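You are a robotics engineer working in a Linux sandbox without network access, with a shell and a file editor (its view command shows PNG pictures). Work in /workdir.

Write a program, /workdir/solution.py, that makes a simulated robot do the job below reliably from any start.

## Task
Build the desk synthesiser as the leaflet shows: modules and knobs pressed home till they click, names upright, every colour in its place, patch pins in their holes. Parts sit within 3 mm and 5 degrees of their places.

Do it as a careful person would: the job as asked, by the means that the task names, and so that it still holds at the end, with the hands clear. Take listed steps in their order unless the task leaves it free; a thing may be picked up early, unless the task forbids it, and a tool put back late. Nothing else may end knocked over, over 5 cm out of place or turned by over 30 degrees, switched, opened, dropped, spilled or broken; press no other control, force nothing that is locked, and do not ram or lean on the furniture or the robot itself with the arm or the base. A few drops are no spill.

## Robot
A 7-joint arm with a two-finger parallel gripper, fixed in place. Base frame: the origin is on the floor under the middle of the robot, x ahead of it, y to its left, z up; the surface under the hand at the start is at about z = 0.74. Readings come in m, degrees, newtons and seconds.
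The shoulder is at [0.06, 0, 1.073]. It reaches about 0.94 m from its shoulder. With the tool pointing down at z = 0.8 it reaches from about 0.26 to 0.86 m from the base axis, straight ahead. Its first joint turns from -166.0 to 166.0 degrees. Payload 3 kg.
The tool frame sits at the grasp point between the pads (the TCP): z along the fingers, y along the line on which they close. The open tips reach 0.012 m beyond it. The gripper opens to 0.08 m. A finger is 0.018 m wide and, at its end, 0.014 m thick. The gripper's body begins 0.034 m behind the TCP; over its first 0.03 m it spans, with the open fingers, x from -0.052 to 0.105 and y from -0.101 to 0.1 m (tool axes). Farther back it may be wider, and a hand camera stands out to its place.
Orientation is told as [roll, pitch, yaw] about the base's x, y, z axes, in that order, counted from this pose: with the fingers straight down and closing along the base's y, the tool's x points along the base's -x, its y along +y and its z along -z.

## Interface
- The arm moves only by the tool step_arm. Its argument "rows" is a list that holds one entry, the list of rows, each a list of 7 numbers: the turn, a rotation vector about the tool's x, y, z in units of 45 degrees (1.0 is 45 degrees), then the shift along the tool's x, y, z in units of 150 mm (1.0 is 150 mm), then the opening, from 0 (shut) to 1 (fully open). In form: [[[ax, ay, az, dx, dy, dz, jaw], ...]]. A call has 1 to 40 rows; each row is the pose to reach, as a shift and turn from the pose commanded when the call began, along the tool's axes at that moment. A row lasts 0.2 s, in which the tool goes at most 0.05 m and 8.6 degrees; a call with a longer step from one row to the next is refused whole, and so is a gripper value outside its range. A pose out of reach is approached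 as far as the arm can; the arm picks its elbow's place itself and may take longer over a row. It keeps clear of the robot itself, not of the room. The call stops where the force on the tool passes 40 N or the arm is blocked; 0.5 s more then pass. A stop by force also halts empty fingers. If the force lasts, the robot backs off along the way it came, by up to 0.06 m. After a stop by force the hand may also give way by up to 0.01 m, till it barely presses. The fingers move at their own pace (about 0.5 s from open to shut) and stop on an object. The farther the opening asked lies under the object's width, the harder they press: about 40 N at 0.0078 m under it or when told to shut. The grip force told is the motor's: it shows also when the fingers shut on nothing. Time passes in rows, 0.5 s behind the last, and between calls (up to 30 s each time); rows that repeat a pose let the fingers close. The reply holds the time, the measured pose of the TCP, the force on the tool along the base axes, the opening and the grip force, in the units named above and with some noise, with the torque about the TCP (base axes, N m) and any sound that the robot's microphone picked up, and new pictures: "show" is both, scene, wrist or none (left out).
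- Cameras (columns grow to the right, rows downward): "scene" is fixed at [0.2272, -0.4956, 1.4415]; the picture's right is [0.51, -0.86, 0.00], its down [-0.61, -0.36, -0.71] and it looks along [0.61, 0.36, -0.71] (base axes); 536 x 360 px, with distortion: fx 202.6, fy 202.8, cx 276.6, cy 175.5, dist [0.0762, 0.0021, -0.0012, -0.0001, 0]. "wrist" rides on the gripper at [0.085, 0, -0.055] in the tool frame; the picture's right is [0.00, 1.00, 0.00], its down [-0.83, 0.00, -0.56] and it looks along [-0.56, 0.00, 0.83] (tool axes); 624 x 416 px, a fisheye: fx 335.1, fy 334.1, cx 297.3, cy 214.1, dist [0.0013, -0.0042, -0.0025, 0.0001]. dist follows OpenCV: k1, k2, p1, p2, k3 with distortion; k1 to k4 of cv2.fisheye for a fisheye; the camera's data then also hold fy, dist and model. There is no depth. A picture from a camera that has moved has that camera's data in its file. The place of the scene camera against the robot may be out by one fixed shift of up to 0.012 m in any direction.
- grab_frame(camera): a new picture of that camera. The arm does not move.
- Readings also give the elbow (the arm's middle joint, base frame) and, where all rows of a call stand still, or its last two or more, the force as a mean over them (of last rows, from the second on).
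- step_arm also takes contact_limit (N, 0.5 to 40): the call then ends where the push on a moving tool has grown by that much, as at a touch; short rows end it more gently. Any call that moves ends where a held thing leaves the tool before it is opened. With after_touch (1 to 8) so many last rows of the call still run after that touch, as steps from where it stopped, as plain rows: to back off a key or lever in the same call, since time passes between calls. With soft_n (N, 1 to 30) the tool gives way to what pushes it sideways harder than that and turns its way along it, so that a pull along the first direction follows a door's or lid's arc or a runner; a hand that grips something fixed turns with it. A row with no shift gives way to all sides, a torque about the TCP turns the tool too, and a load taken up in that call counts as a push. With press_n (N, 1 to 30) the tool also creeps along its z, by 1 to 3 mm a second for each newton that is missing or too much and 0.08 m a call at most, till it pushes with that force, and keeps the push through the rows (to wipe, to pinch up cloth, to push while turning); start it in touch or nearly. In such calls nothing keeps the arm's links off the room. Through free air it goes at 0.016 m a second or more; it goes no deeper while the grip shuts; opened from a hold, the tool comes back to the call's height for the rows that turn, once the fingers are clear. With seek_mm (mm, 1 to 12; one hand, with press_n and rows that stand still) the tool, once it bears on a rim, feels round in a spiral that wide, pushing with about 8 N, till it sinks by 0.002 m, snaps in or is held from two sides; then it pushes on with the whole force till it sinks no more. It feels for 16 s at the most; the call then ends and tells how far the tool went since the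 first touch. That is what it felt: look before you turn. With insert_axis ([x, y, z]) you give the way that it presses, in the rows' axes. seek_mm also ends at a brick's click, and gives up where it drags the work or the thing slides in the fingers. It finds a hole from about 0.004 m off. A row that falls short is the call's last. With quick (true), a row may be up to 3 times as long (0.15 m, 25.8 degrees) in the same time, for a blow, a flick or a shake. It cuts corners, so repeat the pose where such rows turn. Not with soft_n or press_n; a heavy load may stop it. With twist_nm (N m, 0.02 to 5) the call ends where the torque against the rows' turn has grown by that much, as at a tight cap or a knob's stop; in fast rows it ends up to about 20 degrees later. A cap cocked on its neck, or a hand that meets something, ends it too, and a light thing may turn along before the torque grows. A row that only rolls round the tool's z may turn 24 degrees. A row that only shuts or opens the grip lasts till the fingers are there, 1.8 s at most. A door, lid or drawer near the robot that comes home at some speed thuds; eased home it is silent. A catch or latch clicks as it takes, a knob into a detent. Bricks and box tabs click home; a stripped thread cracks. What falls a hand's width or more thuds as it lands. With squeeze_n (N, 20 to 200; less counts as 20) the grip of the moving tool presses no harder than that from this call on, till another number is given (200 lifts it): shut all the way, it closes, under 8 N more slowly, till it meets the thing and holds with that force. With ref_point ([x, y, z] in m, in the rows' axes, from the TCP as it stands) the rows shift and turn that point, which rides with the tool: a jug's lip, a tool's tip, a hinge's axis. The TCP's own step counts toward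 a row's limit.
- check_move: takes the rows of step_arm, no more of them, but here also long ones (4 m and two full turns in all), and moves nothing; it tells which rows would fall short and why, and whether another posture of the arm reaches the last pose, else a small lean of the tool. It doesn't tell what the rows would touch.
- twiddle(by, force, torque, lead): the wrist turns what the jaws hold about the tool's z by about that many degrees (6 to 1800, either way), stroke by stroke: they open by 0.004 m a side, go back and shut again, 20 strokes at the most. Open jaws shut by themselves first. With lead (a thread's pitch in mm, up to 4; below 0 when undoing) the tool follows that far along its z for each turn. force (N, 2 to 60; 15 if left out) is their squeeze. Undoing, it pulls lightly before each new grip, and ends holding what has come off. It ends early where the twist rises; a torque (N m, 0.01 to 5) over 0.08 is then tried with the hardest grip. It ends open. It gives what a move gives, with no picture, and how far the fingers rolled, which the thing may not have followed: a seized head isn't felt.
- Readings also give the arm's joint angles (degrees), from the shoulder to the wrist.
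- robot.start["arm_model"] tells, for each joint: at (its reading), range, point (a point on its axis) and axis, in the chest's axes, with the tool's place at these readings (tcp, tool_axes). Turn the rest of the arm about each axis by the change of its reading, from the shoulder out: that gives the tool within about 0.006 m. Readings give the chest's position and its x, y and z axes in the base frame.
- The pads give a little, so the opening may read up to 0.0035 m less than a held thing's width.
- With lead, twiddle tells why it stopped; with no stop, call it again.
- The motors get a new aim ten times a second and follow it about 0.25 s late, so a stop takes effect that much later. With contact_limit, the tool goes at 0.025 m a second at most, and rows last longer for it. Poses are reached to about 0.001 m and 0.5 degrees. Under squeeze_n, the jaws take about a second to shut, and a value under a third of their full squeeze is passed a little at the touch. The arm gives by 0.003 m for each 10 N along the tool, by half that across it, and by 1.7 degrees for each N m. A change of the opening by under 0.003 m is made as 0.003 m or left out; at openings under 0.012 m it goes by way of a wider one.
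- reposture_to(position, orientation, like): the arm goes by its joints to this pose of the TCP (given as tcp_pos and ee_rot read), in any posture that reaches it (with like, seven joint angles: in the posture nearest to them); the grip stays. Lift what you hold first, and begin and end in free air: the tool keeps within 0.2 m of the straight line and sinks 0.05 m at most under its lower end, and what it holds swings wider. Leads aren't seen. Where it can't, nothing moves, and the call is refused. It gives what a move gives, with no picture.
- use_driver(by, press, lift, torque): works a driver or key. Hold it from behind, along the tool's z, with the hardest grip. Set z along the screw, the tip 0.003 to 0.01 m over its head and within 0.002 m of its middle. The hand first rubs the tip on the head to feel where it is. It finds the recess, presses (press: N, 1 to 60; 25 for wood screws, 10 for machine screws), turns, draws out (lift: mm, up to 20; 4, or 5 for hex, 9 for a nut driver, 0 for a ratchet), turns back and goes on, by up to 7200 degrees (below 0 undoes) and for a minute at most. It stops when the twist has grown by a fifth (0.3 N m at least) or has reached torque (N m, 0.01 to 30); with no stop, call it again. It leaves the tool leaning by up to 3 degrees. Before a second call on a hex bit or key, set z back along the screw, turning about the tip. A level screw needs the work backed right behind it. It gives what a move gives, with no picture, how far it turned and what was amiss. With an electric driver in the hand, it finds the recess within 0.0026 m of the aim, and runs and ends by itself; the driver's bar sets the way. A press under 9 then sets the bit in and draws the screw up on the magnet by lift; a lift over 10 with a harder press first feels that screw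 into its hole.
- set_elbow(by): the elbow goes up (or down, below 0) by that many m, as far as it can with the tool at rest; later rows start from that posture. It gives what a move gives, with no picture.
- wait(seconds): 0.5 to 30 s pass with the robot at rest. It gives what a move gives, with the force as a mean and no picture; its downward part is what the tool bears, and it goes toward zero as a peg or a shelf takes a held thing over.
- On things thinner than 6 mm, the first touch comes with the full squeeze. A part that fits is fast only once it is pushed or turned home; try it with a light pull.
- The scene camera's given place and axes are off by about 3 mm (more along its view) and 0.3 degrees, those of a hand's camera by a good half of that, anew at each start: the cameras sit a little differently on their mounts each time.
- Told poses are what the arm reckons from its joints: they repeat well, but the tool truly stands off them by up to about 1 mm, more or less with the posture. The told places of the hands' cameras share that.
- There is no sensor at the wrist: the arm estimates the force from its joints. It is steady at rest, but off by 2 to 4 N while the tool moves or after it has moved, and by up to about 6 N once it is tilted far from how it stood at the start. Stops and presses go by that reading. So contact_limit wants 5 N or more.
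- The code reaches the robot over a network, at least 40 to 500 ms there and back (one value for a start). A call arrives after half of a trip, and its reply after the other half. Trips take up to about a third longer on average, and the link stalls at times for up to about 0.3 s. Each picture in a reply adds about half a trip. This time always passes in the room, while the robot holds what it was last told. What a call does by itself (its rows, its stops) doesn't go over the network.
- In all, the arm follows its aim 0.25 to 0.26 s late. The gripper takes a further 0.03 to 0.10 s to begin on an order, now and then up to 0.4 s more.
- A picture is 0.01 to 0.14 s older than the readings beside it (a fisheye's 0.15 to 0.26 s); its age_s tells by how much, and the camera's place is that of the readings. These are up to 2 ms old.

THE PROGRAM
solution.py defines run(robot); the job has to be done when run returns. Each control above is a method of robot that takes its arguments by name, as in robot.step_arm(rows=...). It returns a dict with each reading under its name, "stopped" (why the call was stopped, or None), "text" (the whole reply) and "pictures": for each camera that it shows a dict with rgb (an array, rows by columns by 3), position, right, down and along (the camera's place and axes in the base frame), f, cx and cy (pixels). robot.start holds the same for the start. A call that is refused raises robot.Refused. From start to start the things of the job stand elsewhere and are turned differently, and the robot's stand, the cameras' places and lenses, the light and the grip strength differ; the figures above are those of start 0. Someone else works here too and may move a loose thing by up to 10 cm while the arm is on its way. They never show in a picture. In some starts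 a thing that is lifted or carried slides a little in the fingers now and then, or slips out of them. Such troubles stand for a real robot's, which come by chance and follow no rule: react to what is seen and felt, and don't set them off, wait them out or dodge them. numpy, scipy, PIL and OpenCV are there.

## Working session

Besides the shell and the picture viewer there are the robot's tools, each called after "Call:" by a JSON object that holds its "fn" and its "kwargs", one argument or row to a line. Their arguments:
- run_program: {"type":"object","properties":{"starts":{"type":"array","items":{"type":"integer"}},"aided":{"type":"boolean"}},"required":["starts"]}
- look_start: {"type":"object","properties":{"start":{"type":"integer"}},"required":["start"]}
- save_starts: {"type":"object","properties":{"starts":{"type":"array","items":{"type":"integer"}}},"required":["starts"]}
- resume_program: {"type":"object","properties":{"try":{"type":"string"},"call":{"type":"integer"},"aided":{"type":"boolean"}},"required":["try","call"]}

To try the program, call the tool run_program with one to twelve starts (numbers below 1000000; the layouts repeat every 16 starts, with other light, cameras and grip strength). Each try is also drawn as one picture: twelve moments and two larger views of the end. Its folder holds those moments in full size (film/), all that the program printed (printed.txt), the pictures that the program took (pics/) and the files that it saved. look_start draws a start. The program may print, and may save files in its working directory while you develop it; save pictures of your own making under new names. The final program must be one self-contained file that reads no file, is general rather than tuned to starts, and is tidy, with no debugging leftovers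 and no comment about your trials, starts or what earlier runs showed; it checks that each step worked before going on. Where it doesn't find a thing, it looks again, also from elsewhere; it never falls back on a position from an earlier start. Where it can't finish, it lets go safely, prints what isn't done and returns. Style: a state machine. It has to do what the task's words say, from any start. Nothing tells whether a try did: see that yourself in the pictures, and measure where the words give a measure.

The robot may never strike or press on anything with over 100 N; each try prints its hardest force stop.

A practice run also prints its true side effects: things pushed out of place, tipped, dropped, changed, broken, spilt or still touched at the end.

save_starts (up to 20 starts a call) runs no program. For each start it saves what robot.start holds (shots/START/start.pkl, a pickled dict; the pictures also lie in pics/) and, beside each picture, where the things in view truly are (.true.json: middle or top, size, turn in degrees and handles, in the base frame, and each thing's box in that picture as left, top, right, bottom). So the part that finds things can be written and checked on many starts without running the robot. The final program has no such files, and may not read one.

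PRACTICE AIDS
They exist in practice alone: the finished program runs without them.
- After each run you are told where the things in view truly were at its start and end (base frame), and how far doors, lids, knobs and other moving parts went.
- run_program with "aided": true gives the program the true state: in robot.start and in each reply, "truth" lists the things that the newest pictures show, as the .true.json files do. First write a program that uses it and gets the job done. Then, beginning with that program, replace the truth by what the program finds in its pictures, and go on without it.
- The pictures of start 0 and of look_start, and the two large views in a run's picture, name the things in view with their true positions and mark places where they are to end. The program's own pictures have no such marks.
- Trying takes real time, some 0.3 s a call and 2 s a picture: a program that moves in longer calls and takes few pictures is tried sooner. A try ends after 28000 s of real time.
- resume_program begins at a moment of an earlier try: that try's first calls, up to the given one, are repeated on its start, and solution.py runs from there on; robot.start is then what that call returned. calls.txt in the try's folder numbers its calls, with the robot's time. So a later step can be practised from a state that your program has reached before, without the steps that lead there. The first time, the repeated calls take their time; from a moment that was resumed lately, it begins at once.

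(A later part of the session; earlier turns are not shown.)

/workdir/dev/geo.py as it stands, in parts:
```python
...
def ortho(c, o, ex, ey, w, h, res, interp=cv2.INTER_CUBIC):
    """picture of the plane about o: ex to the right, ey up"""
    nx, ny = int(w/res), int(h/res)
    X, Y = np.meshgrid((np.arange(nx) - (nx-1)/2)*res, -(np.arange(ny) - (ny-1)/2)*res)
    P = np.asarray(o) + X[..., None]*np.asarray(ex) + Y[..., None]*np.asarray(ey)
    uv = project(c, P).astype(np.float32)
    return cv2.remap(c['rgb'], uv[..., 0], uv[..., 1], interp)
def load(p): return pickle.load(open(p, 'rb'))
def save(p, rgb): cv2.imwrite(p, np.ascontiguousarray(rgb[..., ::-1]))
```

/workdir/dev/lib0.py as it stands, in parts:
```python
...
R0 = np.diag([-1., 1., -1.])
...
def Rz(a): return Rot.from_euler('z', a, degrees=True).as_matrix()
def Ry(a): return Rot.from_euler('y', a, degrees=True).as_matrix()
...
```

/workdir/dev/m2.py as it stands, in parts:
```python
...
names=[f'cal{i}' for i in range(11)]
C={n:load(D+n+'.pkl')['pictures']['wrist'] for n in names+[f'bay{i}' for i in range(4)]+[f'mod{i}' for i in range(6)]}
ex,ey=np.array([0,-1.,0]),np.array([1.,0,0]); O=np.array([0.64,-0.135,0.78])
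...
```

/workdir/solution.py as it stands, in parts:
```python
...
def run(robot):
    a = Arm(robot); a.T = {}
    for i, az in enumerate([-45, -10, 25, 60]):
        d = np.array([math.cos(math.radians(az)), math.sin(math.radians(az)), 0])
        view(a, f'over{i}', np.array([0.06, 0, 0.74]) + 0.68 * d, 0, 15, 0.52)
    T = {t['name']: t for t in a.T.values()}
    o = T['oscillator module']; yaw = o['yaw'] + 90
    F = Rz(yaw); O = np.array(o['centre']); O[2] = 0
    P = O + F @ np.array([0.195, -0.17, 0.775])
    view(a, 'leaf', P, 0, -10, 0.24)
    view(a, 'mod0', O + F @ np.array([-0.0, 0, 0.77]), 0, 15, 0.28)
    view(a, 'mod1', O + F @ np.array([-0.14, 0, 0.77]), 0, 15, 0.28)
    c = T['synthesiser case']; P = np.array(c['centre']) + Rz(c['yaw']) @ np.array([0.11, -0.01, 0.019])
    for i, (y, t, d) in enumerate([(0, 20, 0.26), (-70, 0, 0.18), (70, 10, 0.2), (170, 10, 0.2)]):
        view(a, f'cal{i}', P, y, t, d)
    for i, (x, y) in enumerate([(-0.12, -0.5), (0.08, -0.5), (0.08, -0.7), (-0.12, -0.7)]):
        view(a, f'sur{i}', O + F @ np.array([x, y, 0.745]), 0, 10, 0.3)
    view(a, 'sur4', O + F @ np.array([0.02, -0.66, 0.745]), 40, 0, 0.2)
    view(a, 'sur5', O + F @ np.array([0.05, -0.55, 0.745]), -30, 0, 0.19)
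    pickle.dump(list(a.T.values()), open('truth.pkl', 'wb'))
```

Call:
{"fn": "run_program", "kwargs": {
  "starts": [24,25,26,27,28,29,30,31],
  "aided": true
}}

```text
start 24: the program ran to its end; ended at 57 s after 34 calls; force stops 0; side effects: none; picture: runs/008_start24/film.png
truly, at the start (base frame, m): synthesiser case middle [0.481, 0.405, 0.762], turned -102.0 degrees; patch pin middle [0.752, 0.343, 0.746], turned 115.0 degrees; patch pin middle [0.732, 0.147, 0.752], turned -94.0 degrees; patch pin middle [0.759, 0.157, 0.752], turned -121.0 degrees; patch pin middle [0.699, 0.351, 0.746], turned -28.0 degrees; patch pin middle [0.82, 0.205, 0.764], turned -45.0 degrees; patch pin middle [0.737, 0.386, 0.746], turned -63.0 degrees; oscillator module middle [0.335, 0.683, 0.769], turned -46.0 degrees; filter module middle [0.28, 0.525, 0.769], turned -46.0 degrees; envelope module middle [0.283, 0.737, 0.769], turned -46.0 degrees; echo module middle [0.175, 0.632, 0.769], turned -46.0 degrees; output module middle [0.387, 0.629, 0.769], turned -46.0 degrees; round knob middle [0.663, 0.174, 0.754], turned 69.0 degrees; round knob middle [0.689, 0.119, 0.754], turned 99.0 degrees; round knob middle [0.651, 0.0, 0.748], turned 97.0 degrees; round knob middle [0.633, 0.159, 0.754], turned 45.0 degrees
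truly, at the end (base frame, m): synthesiser case middle [0.481, 0.405, 0.762], turned -102.0 degrees; patch pin middle [0.752, 0.343, 0.746], turned 115.0 degrees; patch pin middle [0.732, 0.147, 0.752], turned -94.0 degrees; patch pin middle [0.759, 0.157, 0.752], turned -121.0 degrees; patch pin middle [0.699, 0.351, 0.746], turned -28.0 degrees; patch pin middle [0.82, 0.205, 0.764], turned -45.0 degrees; patch pin middle [0.737, 0.386, 0.746], turned -63.0 degrees; oscillator module middle [0.335, 0.683, 0.769], turned -46.0 degrees; filter module middle [0.28, 0.525, 0.769], turned -46.0 degrees; envelope module middle [0.283, 0.737, 0.769], turned -46.0 degrees; echo module middle [0.175, 0.632, 0.769], turned -46.0 degrees; output module middle [0.387, 0.629, 0.769], turned -46.0 degrees; round knob middle [0.663, 0.174, 0.754], turned 69.0 degrees; round knob middle [0.689, 0.119, 0.754], turned 99.0 degrees; round knob middle [0.651, 0.0, 0.748], turned 97.0 degrees; round knob middle [0.633, 0.159, 0.754], turned 45.0 degrees

start 25: the program ran to its end; ended at 57 s after 34 calls; force stops 0; side effects: none; picture: runs/008_start25/film.png
truly, at the start (base frame, m): synthesiser case middle [0.685, -0.069, 0.762], turned 8.0 degrees; patch pin middle [0.836, -0.379, 0.746], turned -9.0 degrees; patch pin middle [0.725, -0.385, 0.764], turned -90.0 degrees; patch pin middle [0.665, -0.454, 0.746], turned -87.0 degrees; patch pin middle [0.86, -0.269, 0.746], turned -92.0 degrees; patch pin middle [0.655, -0.318, 0.752], turned -172.0 degrees; oscillator module middle [0.74, 0.295, 0.769], turned -90.0 degrees; filter module middle [0.653, 0.094, 0.763], turned 124.0 degrees; envelope module middle [0.74, 0.37, 0.769], turned -90.0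 degrees; echo module middle [0.585, 0.346, 0.769], turned -88.0 degrees; output module middle [0.74, 0.22, 0.769], turned -90.0 degrees; round knob middle [0.61, -0.204, 0.748], turned 7.0 degrees; round knob middle [0.627, -0.355, 0.754], turned -171.0 degrees; round knob middle [0.56, -0.385, 0.754], turned 0.0 degrees; round knob middle [0.535, -0.203, 0.748], turned -7.0 degrees; round knob middle [0.532, -0.334, 0.754], turned 68.0 degrees
truly, at the end (base frame, m): synthesiser case middle [0.685, -0.069, 0.762], turned 8.0 degrees; patch pin middle [0.836, -0.379, 0.746], turned -9.0 degrees; patch pin middle [0.725, -0.385, 0.764], turned -90.0 degrees; patch pin middle [0.665, -0.454, 0.746], turned -87.0 degrees; patch pin middle [0.86, -0.269, 0.746], turned -92.0 degrees; patch pin middle [0.655, -0.318, 0.752], turned -172.0 degrees; patch pin middle [0.8, -0.332, 0.752], turned -6.0 degrees; oscillator module middle [0.74, 0.295, 0.769], turned -90.0 degrees; filter module middle [0.653, 0.094, 0.763], turned 124.0 degrees; envelope module middle [0.74, 0.37, 0.769], turned -90.0 degrees; echo module middle [0.585, 0.346, 0.769], turned -88.0 degrees; output module middle [0.74, 0.22, 0.769], turned -90.0 degrees; round knob middle [0.61, -0.204, 0.748], turned 7.0 degrees; round knob middle [0.627, -0.355, 0.754], turned -171.0 degrees; round knob middle [0.56, -0.385, 0.754], turned 0.0 degrees; round knob middle [0.535, -0.203, 0.748], turned -7.0 degrees
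truly, parts that move: kitchen scale tare button slides from 0 (shut) to 2 (open) mm: -0 at the start, -0 to -0 on the way, -0 at the end

start 26: the program ran to its end; ended at 61 s after 34 calls; force stops 0; side effects: none; picture: runs/008_start26/film.png
truly, at the start (base frame, m): synthesiser case middle [0.441, 0.335, 0.762], turned -50.0 degrees; patch pin middle [0.788, 0.249, 0.746], turned 93.0 degrees; patch pin middle [0.705, 0.067, 0.752], turned 64.0 degrees; patch pin middle [0.73, 0.018, 0.746], turned -101.0 degrees; patch pin middle [0.732, 0.263, 0.746], turned -178.0 degrees; patch pin middle [0.75, 0.134, 0.764], turned -45.0 degrees; patch pin middle [0.661, 0.315, 0.746], turned 0.0 degrees; oscillator module middle [0.252, 0.599, 0.769], turned -48.0 degrees; filter module middle [0.192, 0.443, 0.769], turned -48.0 degrees; envelope module middle [0.201, 0.655, 0.769], turned -48.0 degrees; echo module middle [0.127, 0.503, 0.769], turned 157.0 degrees; output module middle [0.303, 0.544, 0.769], turned -48.0 degrees; round knob middle [0.49, 0.125, 0.748], turned 128.0 degrees; round knob middle [0.598, 0.053, 0.754], turned 45.0 degrees; round knob middle [0.598, -0.018, 0.754], turned 45.0 degrees; round knob middle [0.447, 0.082, 0.748], turned 88.0 degrees
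truly, at the end (base frame, m): synthesiser case middle [0.441, 0.335, 0.762], turned -50.0 degrees; patch pin middle [0.788, 0.249, 0.746], turned 93.0 degrees; patch pin middle [0.705, 0.067, 0.752], turned 64.0 degrees; patch pin middle [0.73, 0.018, 0.746], turned -101.0 degrees; patch pin middle [0.732, 0.263, 0.746], turned -178.0 degrees; patch pin middle [0.75, 0.134, 0.764], turned -45.0 degrees; patch pin middle [0.661, 0.315, 0.746], turned 0.0 degrees; oscillator module middle [0.252, 0.599, 0.769], turned -48.0 degrees; filter module middle [0.192, 0.443, 0.769], turned -48.0 degrees; envelope module middle [0.201, 0.655, 0.769], turned -48.0 degrees; echo module middle [0.127, 0.503, 0.769], turned 157.0 degrees; output module middle [0.303, 0.544, 0.769], turned -48.0 degrees; round knob middle [0.49, 0.125, 0.748], turned 128.0 degrees; round knob middle [0.598, 0.053, 0.754], turned 45.0 degrees; round knob middle [0.598, -0.018, 0.754], turned 45.0 degrees; round knob middle [0.447, 0.082, 0.748], turned 88.0 degrees

start 27: the program ran to its end; ended at 50 s after 28 calls; force stops 0; side effects: none; picture: runs/008_start27/film.png
truly, at the start (base frame, m): synthesiser case middle [0.576, 0.376, 0.762], turned 52.0 degrees; patch pin middle [0.761, 0.342, 0.746], turned -163.0 degrees; patch pin middle [0.772, 0.221, 0.746], turned 142.0 degrees; patch pin middle [0.779, 0.287, 0.746], turned -112.0 degrees; oscillator module middle [0.448, 0.641, 0.769], turned -35.0 degrees; filter module middle [0.422, 0.475, 0.769], turned -35.0 degrees; envelope module middle [0.387, 0.684, 0.769], turned -35.0 degrees; echo module middle [0.332, 0.543, 0.769], turned -122.0 degrees; output module middle [0.509, 0.598, 0.769], turned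 -35.0 degrees; round knob middle [0.698, 0.199, 0.748], turned 35.0 degrees; round knob middle [0.772, -0.011, 0.754], turned -35.0 degrees; round knob middle [0.619, 0.129, 0.748], turned -40.0 degrees; round knob middle [0.82, 0.037, 0.754], turned 58.0 degrees; module board middle [0.404, 0.58, 0.744], turned -35.0 degrees
truly, at the end (base frame, m): synthesiser case middle [0.576, 0.376, 0.762], turned 52.0 degrees; patch pin middle [0.761, 0.342, 0.746], turned -163.0 degrees; patch pin middle [0.857, 0.116, 0.752], turned -136.0 degrees; patch pin middle [0.836, 0.144, 0.752], turned 49.0 degrees; patch pin middle [0.772, 0.221, 0.746], turned 142.0 degrees; patch pin middle [0.809, 0.075, 0.752], turned -60.0 degrees; patch pin middle [0.779, 0.287, 0.746], turned -112.0 degrees; oscillator module middle [0.448, 0.641, 0.769], turned -35.0 degrees; filter module middle [0.422, 0.475, 0.769], turned -35.0 degrees; envelope module middle [0.387, 0.684, 0.769], turned -35.0 degrees; echo module middle [0.332, 0.543, 0.769], turned -122.0 degrees; output module middle [0.509, 0.598, 0.769], turned -35.0 degrees; round knob middle [0.698, 0.199, 0.748], turned 35.0 degrees; round knob middle [0.774, 0.088, 0.754], turned 45.0 degrees; round knob middle [0.772, -0.011, 0.754], turned -35.0 degrees; round knob middle [0.813, 0.174, 0.754], turned 145.0 degrees
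truly, parts that move: kitchen scale tare button slides from 0 (shut) to 2 (open) mm: -0 at the start, -0 to -0 on the way, -0 at the end
skip sur2
skip sur4
skip sur5

start 28: the program ran to its end; ended at 62 s after 34 calls; force stops 0; side effects: none; picture: runs/008_start28/film.png
truly, at the start (base frame, m): synthesiser case middle [0.519, 0.405, 0.762], turned -46.0 degrees; patch pin middle [0.706, 0.432, 0.746], turned -73.0 degrees; patch pin middle [0.823, 0.123, 0.756], turned -75.0 degrees; patch pin middle [0.75, 0.205, 0.764], turned -45.0 degrees; patch pin middle [0.803, 0.324, 0.746], turned 25.0 degrees; patch pin middle [0.856, 0.204, 0.752], turned -44.0 degrees; patch pin middle [0.82, 0.278, 0.746], turned 17.0 degrees; oscillator module middle [0.32, 0.671, 0.769], turned -46.0 degrees; filter module middle [0.265, 0.513, 0.769], turned -46.0 degrees; envelope module middle [0.268, 0.725, 0.769], turned -46.0 degrees; echo module middle [0.203, 0.598, 0.769], turned -139.0 degrees; output module middle [0.373, 0.618, 0.769], turned -46.0 degrees; round knob middle [0.562, 0.197, 0.748], turned 57.0 degrees; round knob middle [0.666, 0.137, 0.754], turned 129.0 degrees; round knob middle [0.669, 0.022, 0.754], turned -44.0 degrees; round knob middle [0.633, 0.088, 0.754], turned 45.0 degrees
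truly, at the end (base frame, m): synthesiser case middle [0.519, 0.405, 0.762], turned -46.0 degrees; patch pin middle [0.706, 0.432, 0.746], turned -73.0 degrees; patch pin middle [0.823, 0.123, 0.756], turned -75.0 degrees; patch pin middle [0.75, 0.205, 0.764], turned -45.0 degrees; patch pin middle [0.803, 0.324, 0.746], turned 25.0 degrees; patch pin middle [0.856, 0.204, 0.752], turned -44.0 degrees; patch pin middle [0.82, 0.278, 0.746], turned 17.0 degrees; oscillator module middle [0.32, 0.671, 0.769], turned -46.0 degrees; filter module middle [0.265, 0.513, 0.769], turned -46.0 degrees; envelope module middle [0.268, 0.725, 0.769], turned -46.0 degrees; echo module middle [0.203, 0.598, 0.769], turned -139.0 degrees; output module middle [0.373, 0.618, 0.769], turned -46.0 degrees; round knob middle [0.562, 0.197, 0.748], turned 57.0 degrees; round knob middle [0.666, 0.137, 0.754], turned 129.0 degrees; round knob middle [0.669, 0.022, 0.754], turned -44.0 degrees; round knob middle [0.627, 0.215, 0.748], turned 27.0 degrees

start 29: the program ran to its end; ended at 63 s after 34 calls; force stops 0; side effects: none; picture: runs/008_start29/film.png
truly, at the start (base frame, m): synthesiser case middle [0.565, 0.35, 0.762], turned -44.0 degrees; patch pin middle [0.872, 0.261, 0.746], turned 53.0 degrees; patch pin middle [0.845, 0.099, 0.75], turned 50.0 degrees; patch pin middle [0.785, 0.17, 0.764], turned -45.0 degrees; patch pin middle [0.744, 0.352, 0.746], turned -85.0 degrees; patch pin middle [0.69, 0.013, 0.752], turned 100.0 degrees; patch pin middle [0.842, 0.319, 0.746], turned 147.0 degrees; oscillator module middle [0.35, 0.626, 0.769], turned -45.0 degrees; filter module middle [0.297, 0.467, 0.769], turned -45.0 degrees;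 envelope module middle [0.297, 0.679, 0.769], turned -45.0 degrees; echo module middle [0.233, 0.537, 0.769], turned -63.0 degrees; output module middle [0.403, 0.573, 0.769], turned -45.0 degrees; round knob middle [0.673, 0.159, 0.754], turned 114.0 degrees; round knob middle [0.704, 0.088, 0.754], turned 45.0 degrees; round knob middle [0.906, 0.131, 0.748], turned -137.0 degrees; round knob middle [0.576, 0.195, 0.748], turned 114.0 degrees
truly, at the end (base frame, m): synthesiser case middle [0.565, 0.35, 0.762], turned -44.0 degrees; patch pin middle [0.872, 0.261, 0.746], turned 53.0 degrees; patch pin middle [0.845, 0.099, 0.75], turned 50.0 degrees; patch pin middle [0.785, 0.17, 0.764], turned -45.0 degrees; patch pin middle [0.744, 0.352, 0.746], turned -85.0 degrees; patch pin middle [0.69, 0.013, 0.752], turned 100.0 degrees; patch pin middle [0.842, 0.319, 0.746], turned 147.0 degrees; oscillator module middle [0.35, 0.626, 0.769], turned -45.0 degrees; filter module middle [0.297, 0.467, 0.769], turned -45.0 degrees; envelope module middle [0.297, 0.679, 0.769], turned -45.0 degrees; echo module middle [0.233, 0.537, 0.769], turned -63.0 degrees; output module middle [0.403, 0.573, 0.769], turned -45.0 degrees; round knob middle [0.673, 0.159, 0.754], turned 114.0 degrees; round knob middle [0.704, 0.088, 0.754], turned 45.0 degrees; round knob middle [0.906, 0.131, 0.748], turned -137.0 degrees; round knob middle [0.576, 0.195, 0.748], turned 114.0 degrees

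start 30: the program ran to its end; ended at 57 s after 32 calls; force stops 0; side effects: none; picture: runs/008_start30/film.png
truly, at the start (base frame, m): synthesiser case middle [0.531, 0.344, 0.762], turned -132.0 degrees; patch pin middle [0.8, 0.3, 0.746], turned 130.0 degrees; patch pin middle [0.844, -0.016, 0.746], turned 71.0 degrees; patch pin middle [0.885, 0.03, 0.746], turned -59.0 degrees; patch pin middle [0.721, 0.267, 0.746], turned 178.0 degrees; patch pin middle [0.805, -0.028, 0.746], turned 150.0 degrees; patch pin middle [0.832, 0.277, 0.746], turned -99.0 degrees; oscillator module middle [0.409, 0.609, 0.769], turned -35.0 degrees; filter module middle [0.383, 0.443, 0.769], turned -35.0 degrees; envelope module middle [0.348, 0.652, 0.769], turned -35.0 degrees; echo module middle [0.31, 0.495, 0.769], turned -50.0 degrees; output module middle [0.47, 0.565, 0.769], turned -35.0 degrees; round knob middle [0.674, 0.121, 0.748], turned -153.0 degrees; round knob middle [0.739, 0.053, 0.754], turned 45.0 degrees; round knob middle [0.724, -0.036, 0.754], turned 144.0 degrees; round knob middle [0.601, 0.085, 0.748], turned 11.0 degrees
truly, at the end (base frame, m): synthesiser case middle [0.531, 0.344, 0.762], turned -132.0 degrees; patch pin middle [0.8, 0.3, 0.746], turned 130.0 degrees; patch pin middle [0.844, -0.016, 0.746], turned 71.0 degrees; patch pin middle [0.885, 0.03, 0.746], turned -59.0 degrees; patch pin middle [0.721, 0.267, 0.746], turned 178.0 degrees; patch pin middle [0.832, 0.277, 0.746], turned -99.0 degrees; oscillator module middle [0.409, 0.609, 0.769], turned -35.0 degrees; filter module middle [0.383, 0.443, 0.769], turned -35.0 degrees; envelope module middle [0.348, 0.652, 0.769], turned -35.0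 degrees; echo module middle [0.31, 0.495, 0.769], turned -50.0 degrees; output module middle [0.47, 0.565, 0.769], turned -35.0 degrees; round knob middle [0.674, 0.121, 0.748], turned -153.0 degrees; round knob middle [0.601, 0.085, 0.748], turned 11.0 degrees; round knob middle [0.805, 0.071, 0.754], turned 135.0 degrees; round knob middle [0.688, 0.217, 0.748], turned -169.0 degrees; round knob middle [0.922, 0.056, 0.748], turned 71.0 degrees
truly, parts that move: kitchen scale tare button slides from 0 (shut) to 2 (open) mm: -0 at the start, -0 to -0 on the way, -0 at the end
skip sur4

start 31: the program ran to its end; ended at 68 s after 34 calls; force stops 0; side effects: none; picture: runs/008_start31/film.png
truly, at the start (base frame, m): synthesiser case middle [0.64, -0.135, 0.762], turned -90.0 degrees; patch pin middle [0.743, -0.24, 0.746], turned -33.0 degrees; patch pin middle [0.626, -0.513, 0.754], turned -165.0 degrees; patch pin middle [0.648, -0.437, 0.752], turned 162.0 degrees; patch pin middle [0.751, -0.31, 0.746], turned -127.0 degrees; patch pin middle [0.774, -0.498, 0.756], turned 97.0 degrees; patch pin middle [0.831, -0.32, 0.746], turned 36.0 degrees; oscillator module middle [0.69, 0.195, 0.769], turned -90.0 degrees; filter module middle [0.54, 0.12, 0.769], turned -90.0 degrees; envelope module middle [0.69, 0.27, 0.769], turned -90.0 degrees; echo module middle [0.54, 0.27, 0.769], turned -90.0 degrees; output module middle [0.69, 0.12, 0.769], turned -90.0 degrees; round knob middle [0.574, -0.373, 0.754], turned -132.0 degrees; round knob middle [0.56, -0.435, 0.754], turned 0.0 degrees; round knob middle [0.503, -0.456, 0.754], turned -80.0 degrees; round knob middle [0.459, -0.301, 0.748], turned 29.0 degrees
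truly, at the end (base frame, m): synthesiser case middle [0.64, -0.135, 0.762], turned -90.0 degrees; patch pin middle [0.743, -0.24, 0.746], turned -33.0 degrees; patch pin middle [0.626, -0.513, 0.754], turned -165.0 degrees; patch pin middle [0.648, -0.437, 0.752], turned 162.0 degrees; patch pin middle [0.751, -0.31, 0.746], turned -127.0 degrees; patch pin middle [0.774, -0.498, 0.756], turned 97.0 degrees; patch pin middle [0.831, -0.32, 0.746], turned 36.0 degrees; oscillator module middle [0.69, 0.195, 0.769], turned -90.0 degrees; filter module middle [0.54, 0.12, 0.769], turned -90.0 degrees; envelope module middle [0.69, 0.27, 0.769], turned -90.0 degrees; echo module middle [0.54, 0.27, 0.769], turned -90.0 degrees; output module middle [0.69, 0.12, 0.769], turned -90.0 degrees; round knob middle [0.574, -0.373, 0.754], turned -132.0 degrees; round knob middle [0.56, -0.435, 0.754], turned 0.0 degrees; round knob middle [0.503, -0.456, 0.754], turned -80.0 degrees; round knob middle [0.459, -0.301, 0.748], turned 29.0 degrees
```

```bash
ls /workdir/runs; du -sh /workdir/runs; df -h /workdir
```

```text
002_start1
003_start15
004_start0
004_start15
004_start9
005_start15
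006_start15
007_start16
007_start17
007_start18
007_start19
007_start20
007_start21
007_start22
007_start23
008_start24
008_start25
008_start26
008_start27
008_start28
008_start29
008_start30
008_start31
490M	/workdir/runs
Filesystem      Size  Used Avail Use% Mounted on
/dev/vda        252G  1.9G   80G   3% /
```

```bash
cd /workdir/dev && cat > data.py <<'E'
import glob,os
from geo import *
from scipy.spatial.transform import Rotation as Rot
DIRS={int(d.split('start')[1])-16:d+'/' for d in glob.glob('/workdir/runs/00[78]_start*')}
def pic(s,n):
    f=DIRS[s]+n+'.pkl'
    return load(f)['pictures']['wrist'] if os.path.exists(f) else None
def truth(s):
    out=[]
    for t in load(DIRS[s]+'truth.pkl'):
        if not any(o['name']==t['name'] and np.linalg.norm(np.subtract(o['centre'],t['centre']))<0.005 for o in out): out.append(t)
    return out
def desk(s):
    o=[t for t in truth(s) if t['name']=='oscillator module'][0]
    a=np.radians(o['yaw']+90); return np.r_[o['centre'][:2],0],np.array([np.cos(a),np.sin(a),0]),np.array([-np.sin(a),np.cos(a),0])
E
python3 -c "
from data import *
L=[];M=[]
for s in range(16):
    O,ex,ey=desk(s); c=pic(s,'leaf')
    up=ex*0.589+np.array([0,0,0.808])
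    L.append(ortho(c,O+ex*0.195-ey*0.15+[0,0,0.778],-ey,up,0.16,0.07,0.00035))
    M.append(ortho(pic(s,'sur1'),O-ey*0.6+ex*0.0+[0,0,0.745],-ey,ex,0.46,0.46,0.001))
    T=truth(s); print(s,sum(t['name']=='round knob' for t in T),sum(t['name']=='patch pin' for t in T),[(t['centre'],t['tilt']) for t in T if t['name']=='round knob' and t['tilt']>3],set(t['name'] for t in T if not any(k in t['name'] for k in ('knob','pin','module','case'))))
save('../v/a.png',np.vstack([np.hstack(L[i*4:i*4+4]) for i in range(4)]))
M=[]
for s in range(16):
    O,ex,ey=desk(s); best=None
    M.append(cv2.resize(pic(s,'sur3')[ 'rgb'],(468,312),interpolation=cv2.INTER_AREA))
save('../v/b.png',np.vstack([np.hstack(M[i*4:i*4+4]) for i in range(4)]))
"
```

```text
0 4 6 [] set()
1 8 6 [] set()
2 9 6 [] {'kitchen scale', 'kitchen scale tare button', 'synthesiser leaflet'}
3 4 6 [] set()
4 4 6 [] set()
5 8 6 [([0.703, -0.099, 0.748], 180), ([0.609, -0.059, 0.748], 90)] {'kitchen scale', 'kitchen scale tare button', 'synthesiser leaflet'}
6 4 6 [] set()
7 4 6 [([0.732, 0.17, 0.748], 90)] set()
8 5 6 [] set()
9 7 6 [] {'kitchen scale', 'kitchen scale tare button', 'synthesiser leaflet', 'teal band t-shirt'}
10 4 6 [] set()
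11 7 6 [] {'kitchen scale', 'kitchen scale tare button', 'synthesiser leaflet'}
12 5 6 [] set()
13 6 6 [([0.906, 0.131, 0.748], 90)] set()
14 8 6 [] {'kitchen scale', 'kitchen scale tare button', 'synthesiser leaflet', 'teal band t-shirt'}
15 4 6 [] set()
```

View /workdir/v/a.png

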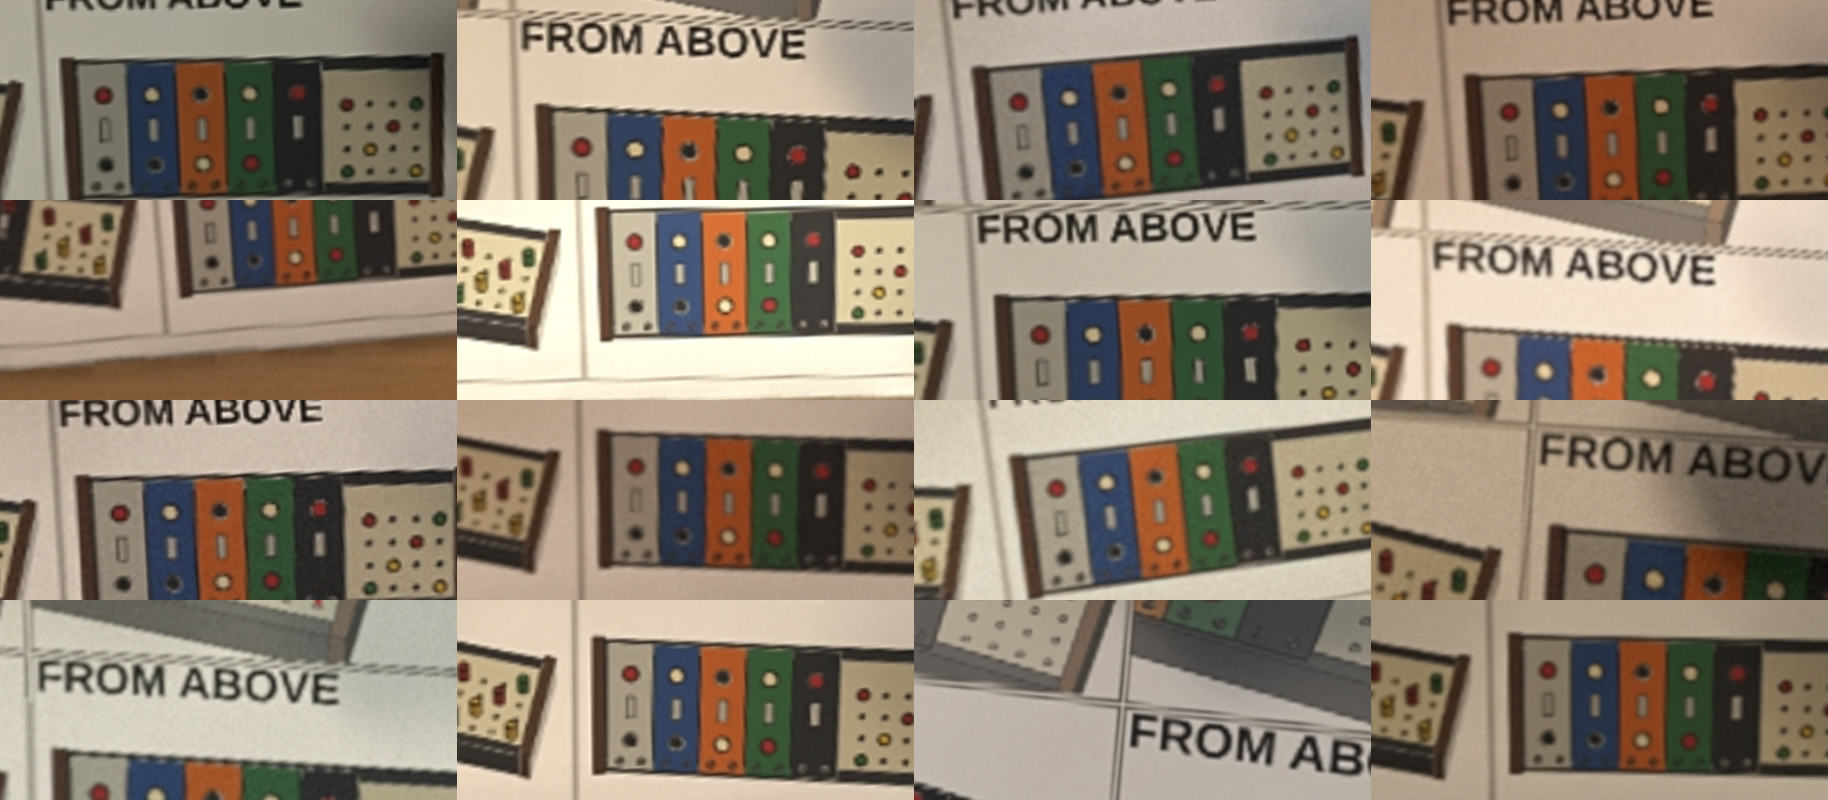

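View /workdir/v/b.png

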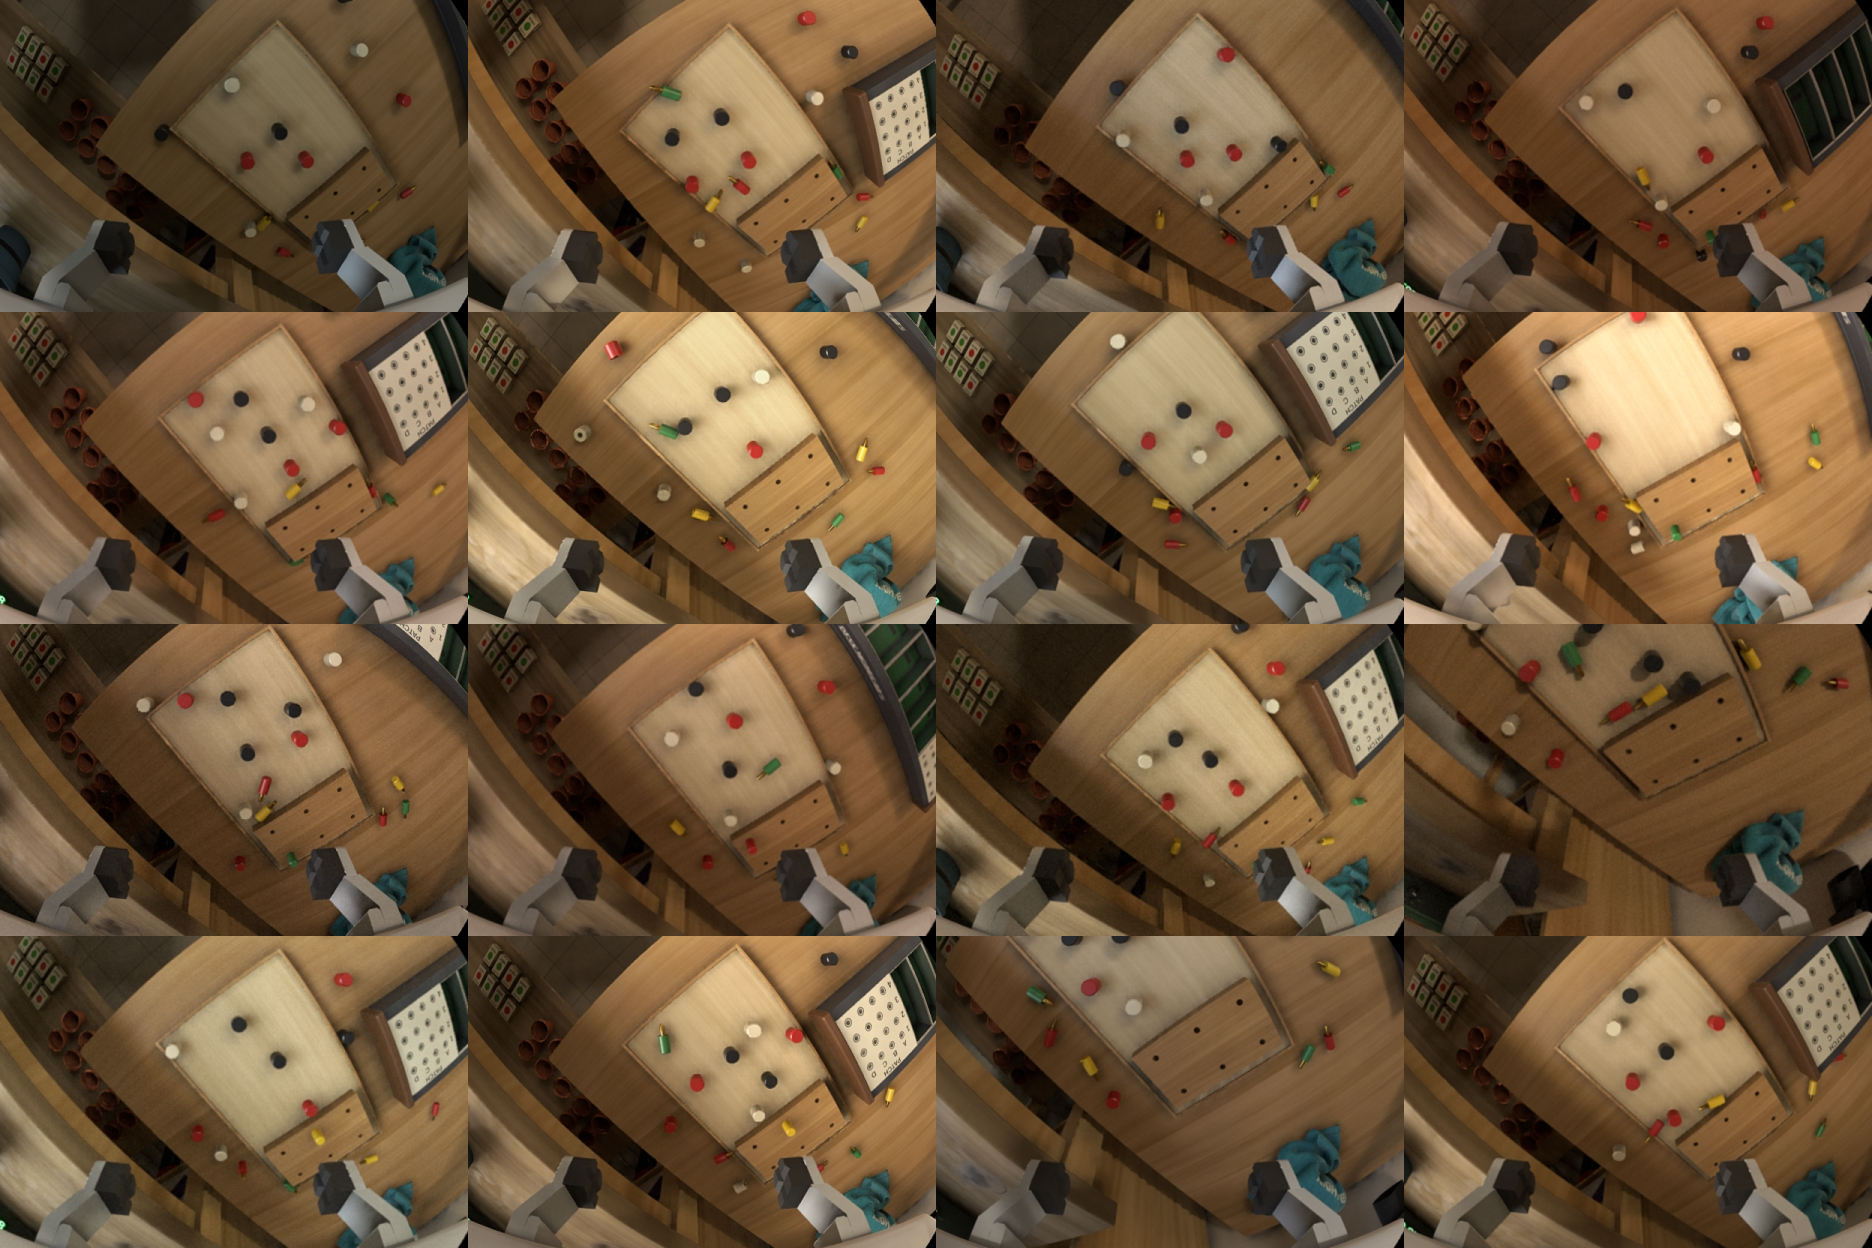

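```bash
cd /workdir
cd dev && python3 -c "
from data import *
D='../runs/003_start15/'
def crop(c,P,size=0.05,n=400):
    d=unit(np.array(P)-c['position']); r=unit(np.cross(d,[0,0,1.])); u=np.cross(r,d)
    return ortho(c,P,r,u,size,size,size/n)[:n-1,:n-1]
def unit(v): return v/np.linalg.norm(v)
L=[]
for n,P in [('tray_b',[0.648,-0.437,0.752]),('tray_b',[0.626,-0.513,0.754]),('tray_c',[0.743,-0.24,0.746]),('tray_c',[0.751,-0.31,0.746]),('tray_c',[0.831,-0.32,0.746])]:
    L.append(crop(load(D+n+'.pkl')['pictures']['wrist'],P))
c=load('../runs/006_start15/kgrip.pkl')['pictures']['wrist']
L+= [crop(c,[0.503,-0.456,0.754]),crop(c,[0.491,-0.421,0.754])]
L+= [crop(pic(5,'sur3'),[0.703,-0.099,0.748]),crop(pic(5,'sur3'),[0.609,-0.059,0.748]),crop(pic(13,'sur4'),[0.785,0.17,0.764]),crop(pic(15,'sur4'),[0.774,-0.498,0.756]),crop(pic(7,'sur4'),[0.732,0.17,0.748])]
save('../v/a.png',np.vstack([np.hstack(L[i*4:i*4+4]) for i in range(3)]))
save('../v/b.png',np.hstack([ortho(pic(15,n),[0.65,-0.45,z],[0,-1,0],[1,0,0],0.36,0.6,0.0006) for n,z in [('sur3',0.749),('sur2',0.749),('sur2',0.762)]]))
"
```

```text
(no output)
```

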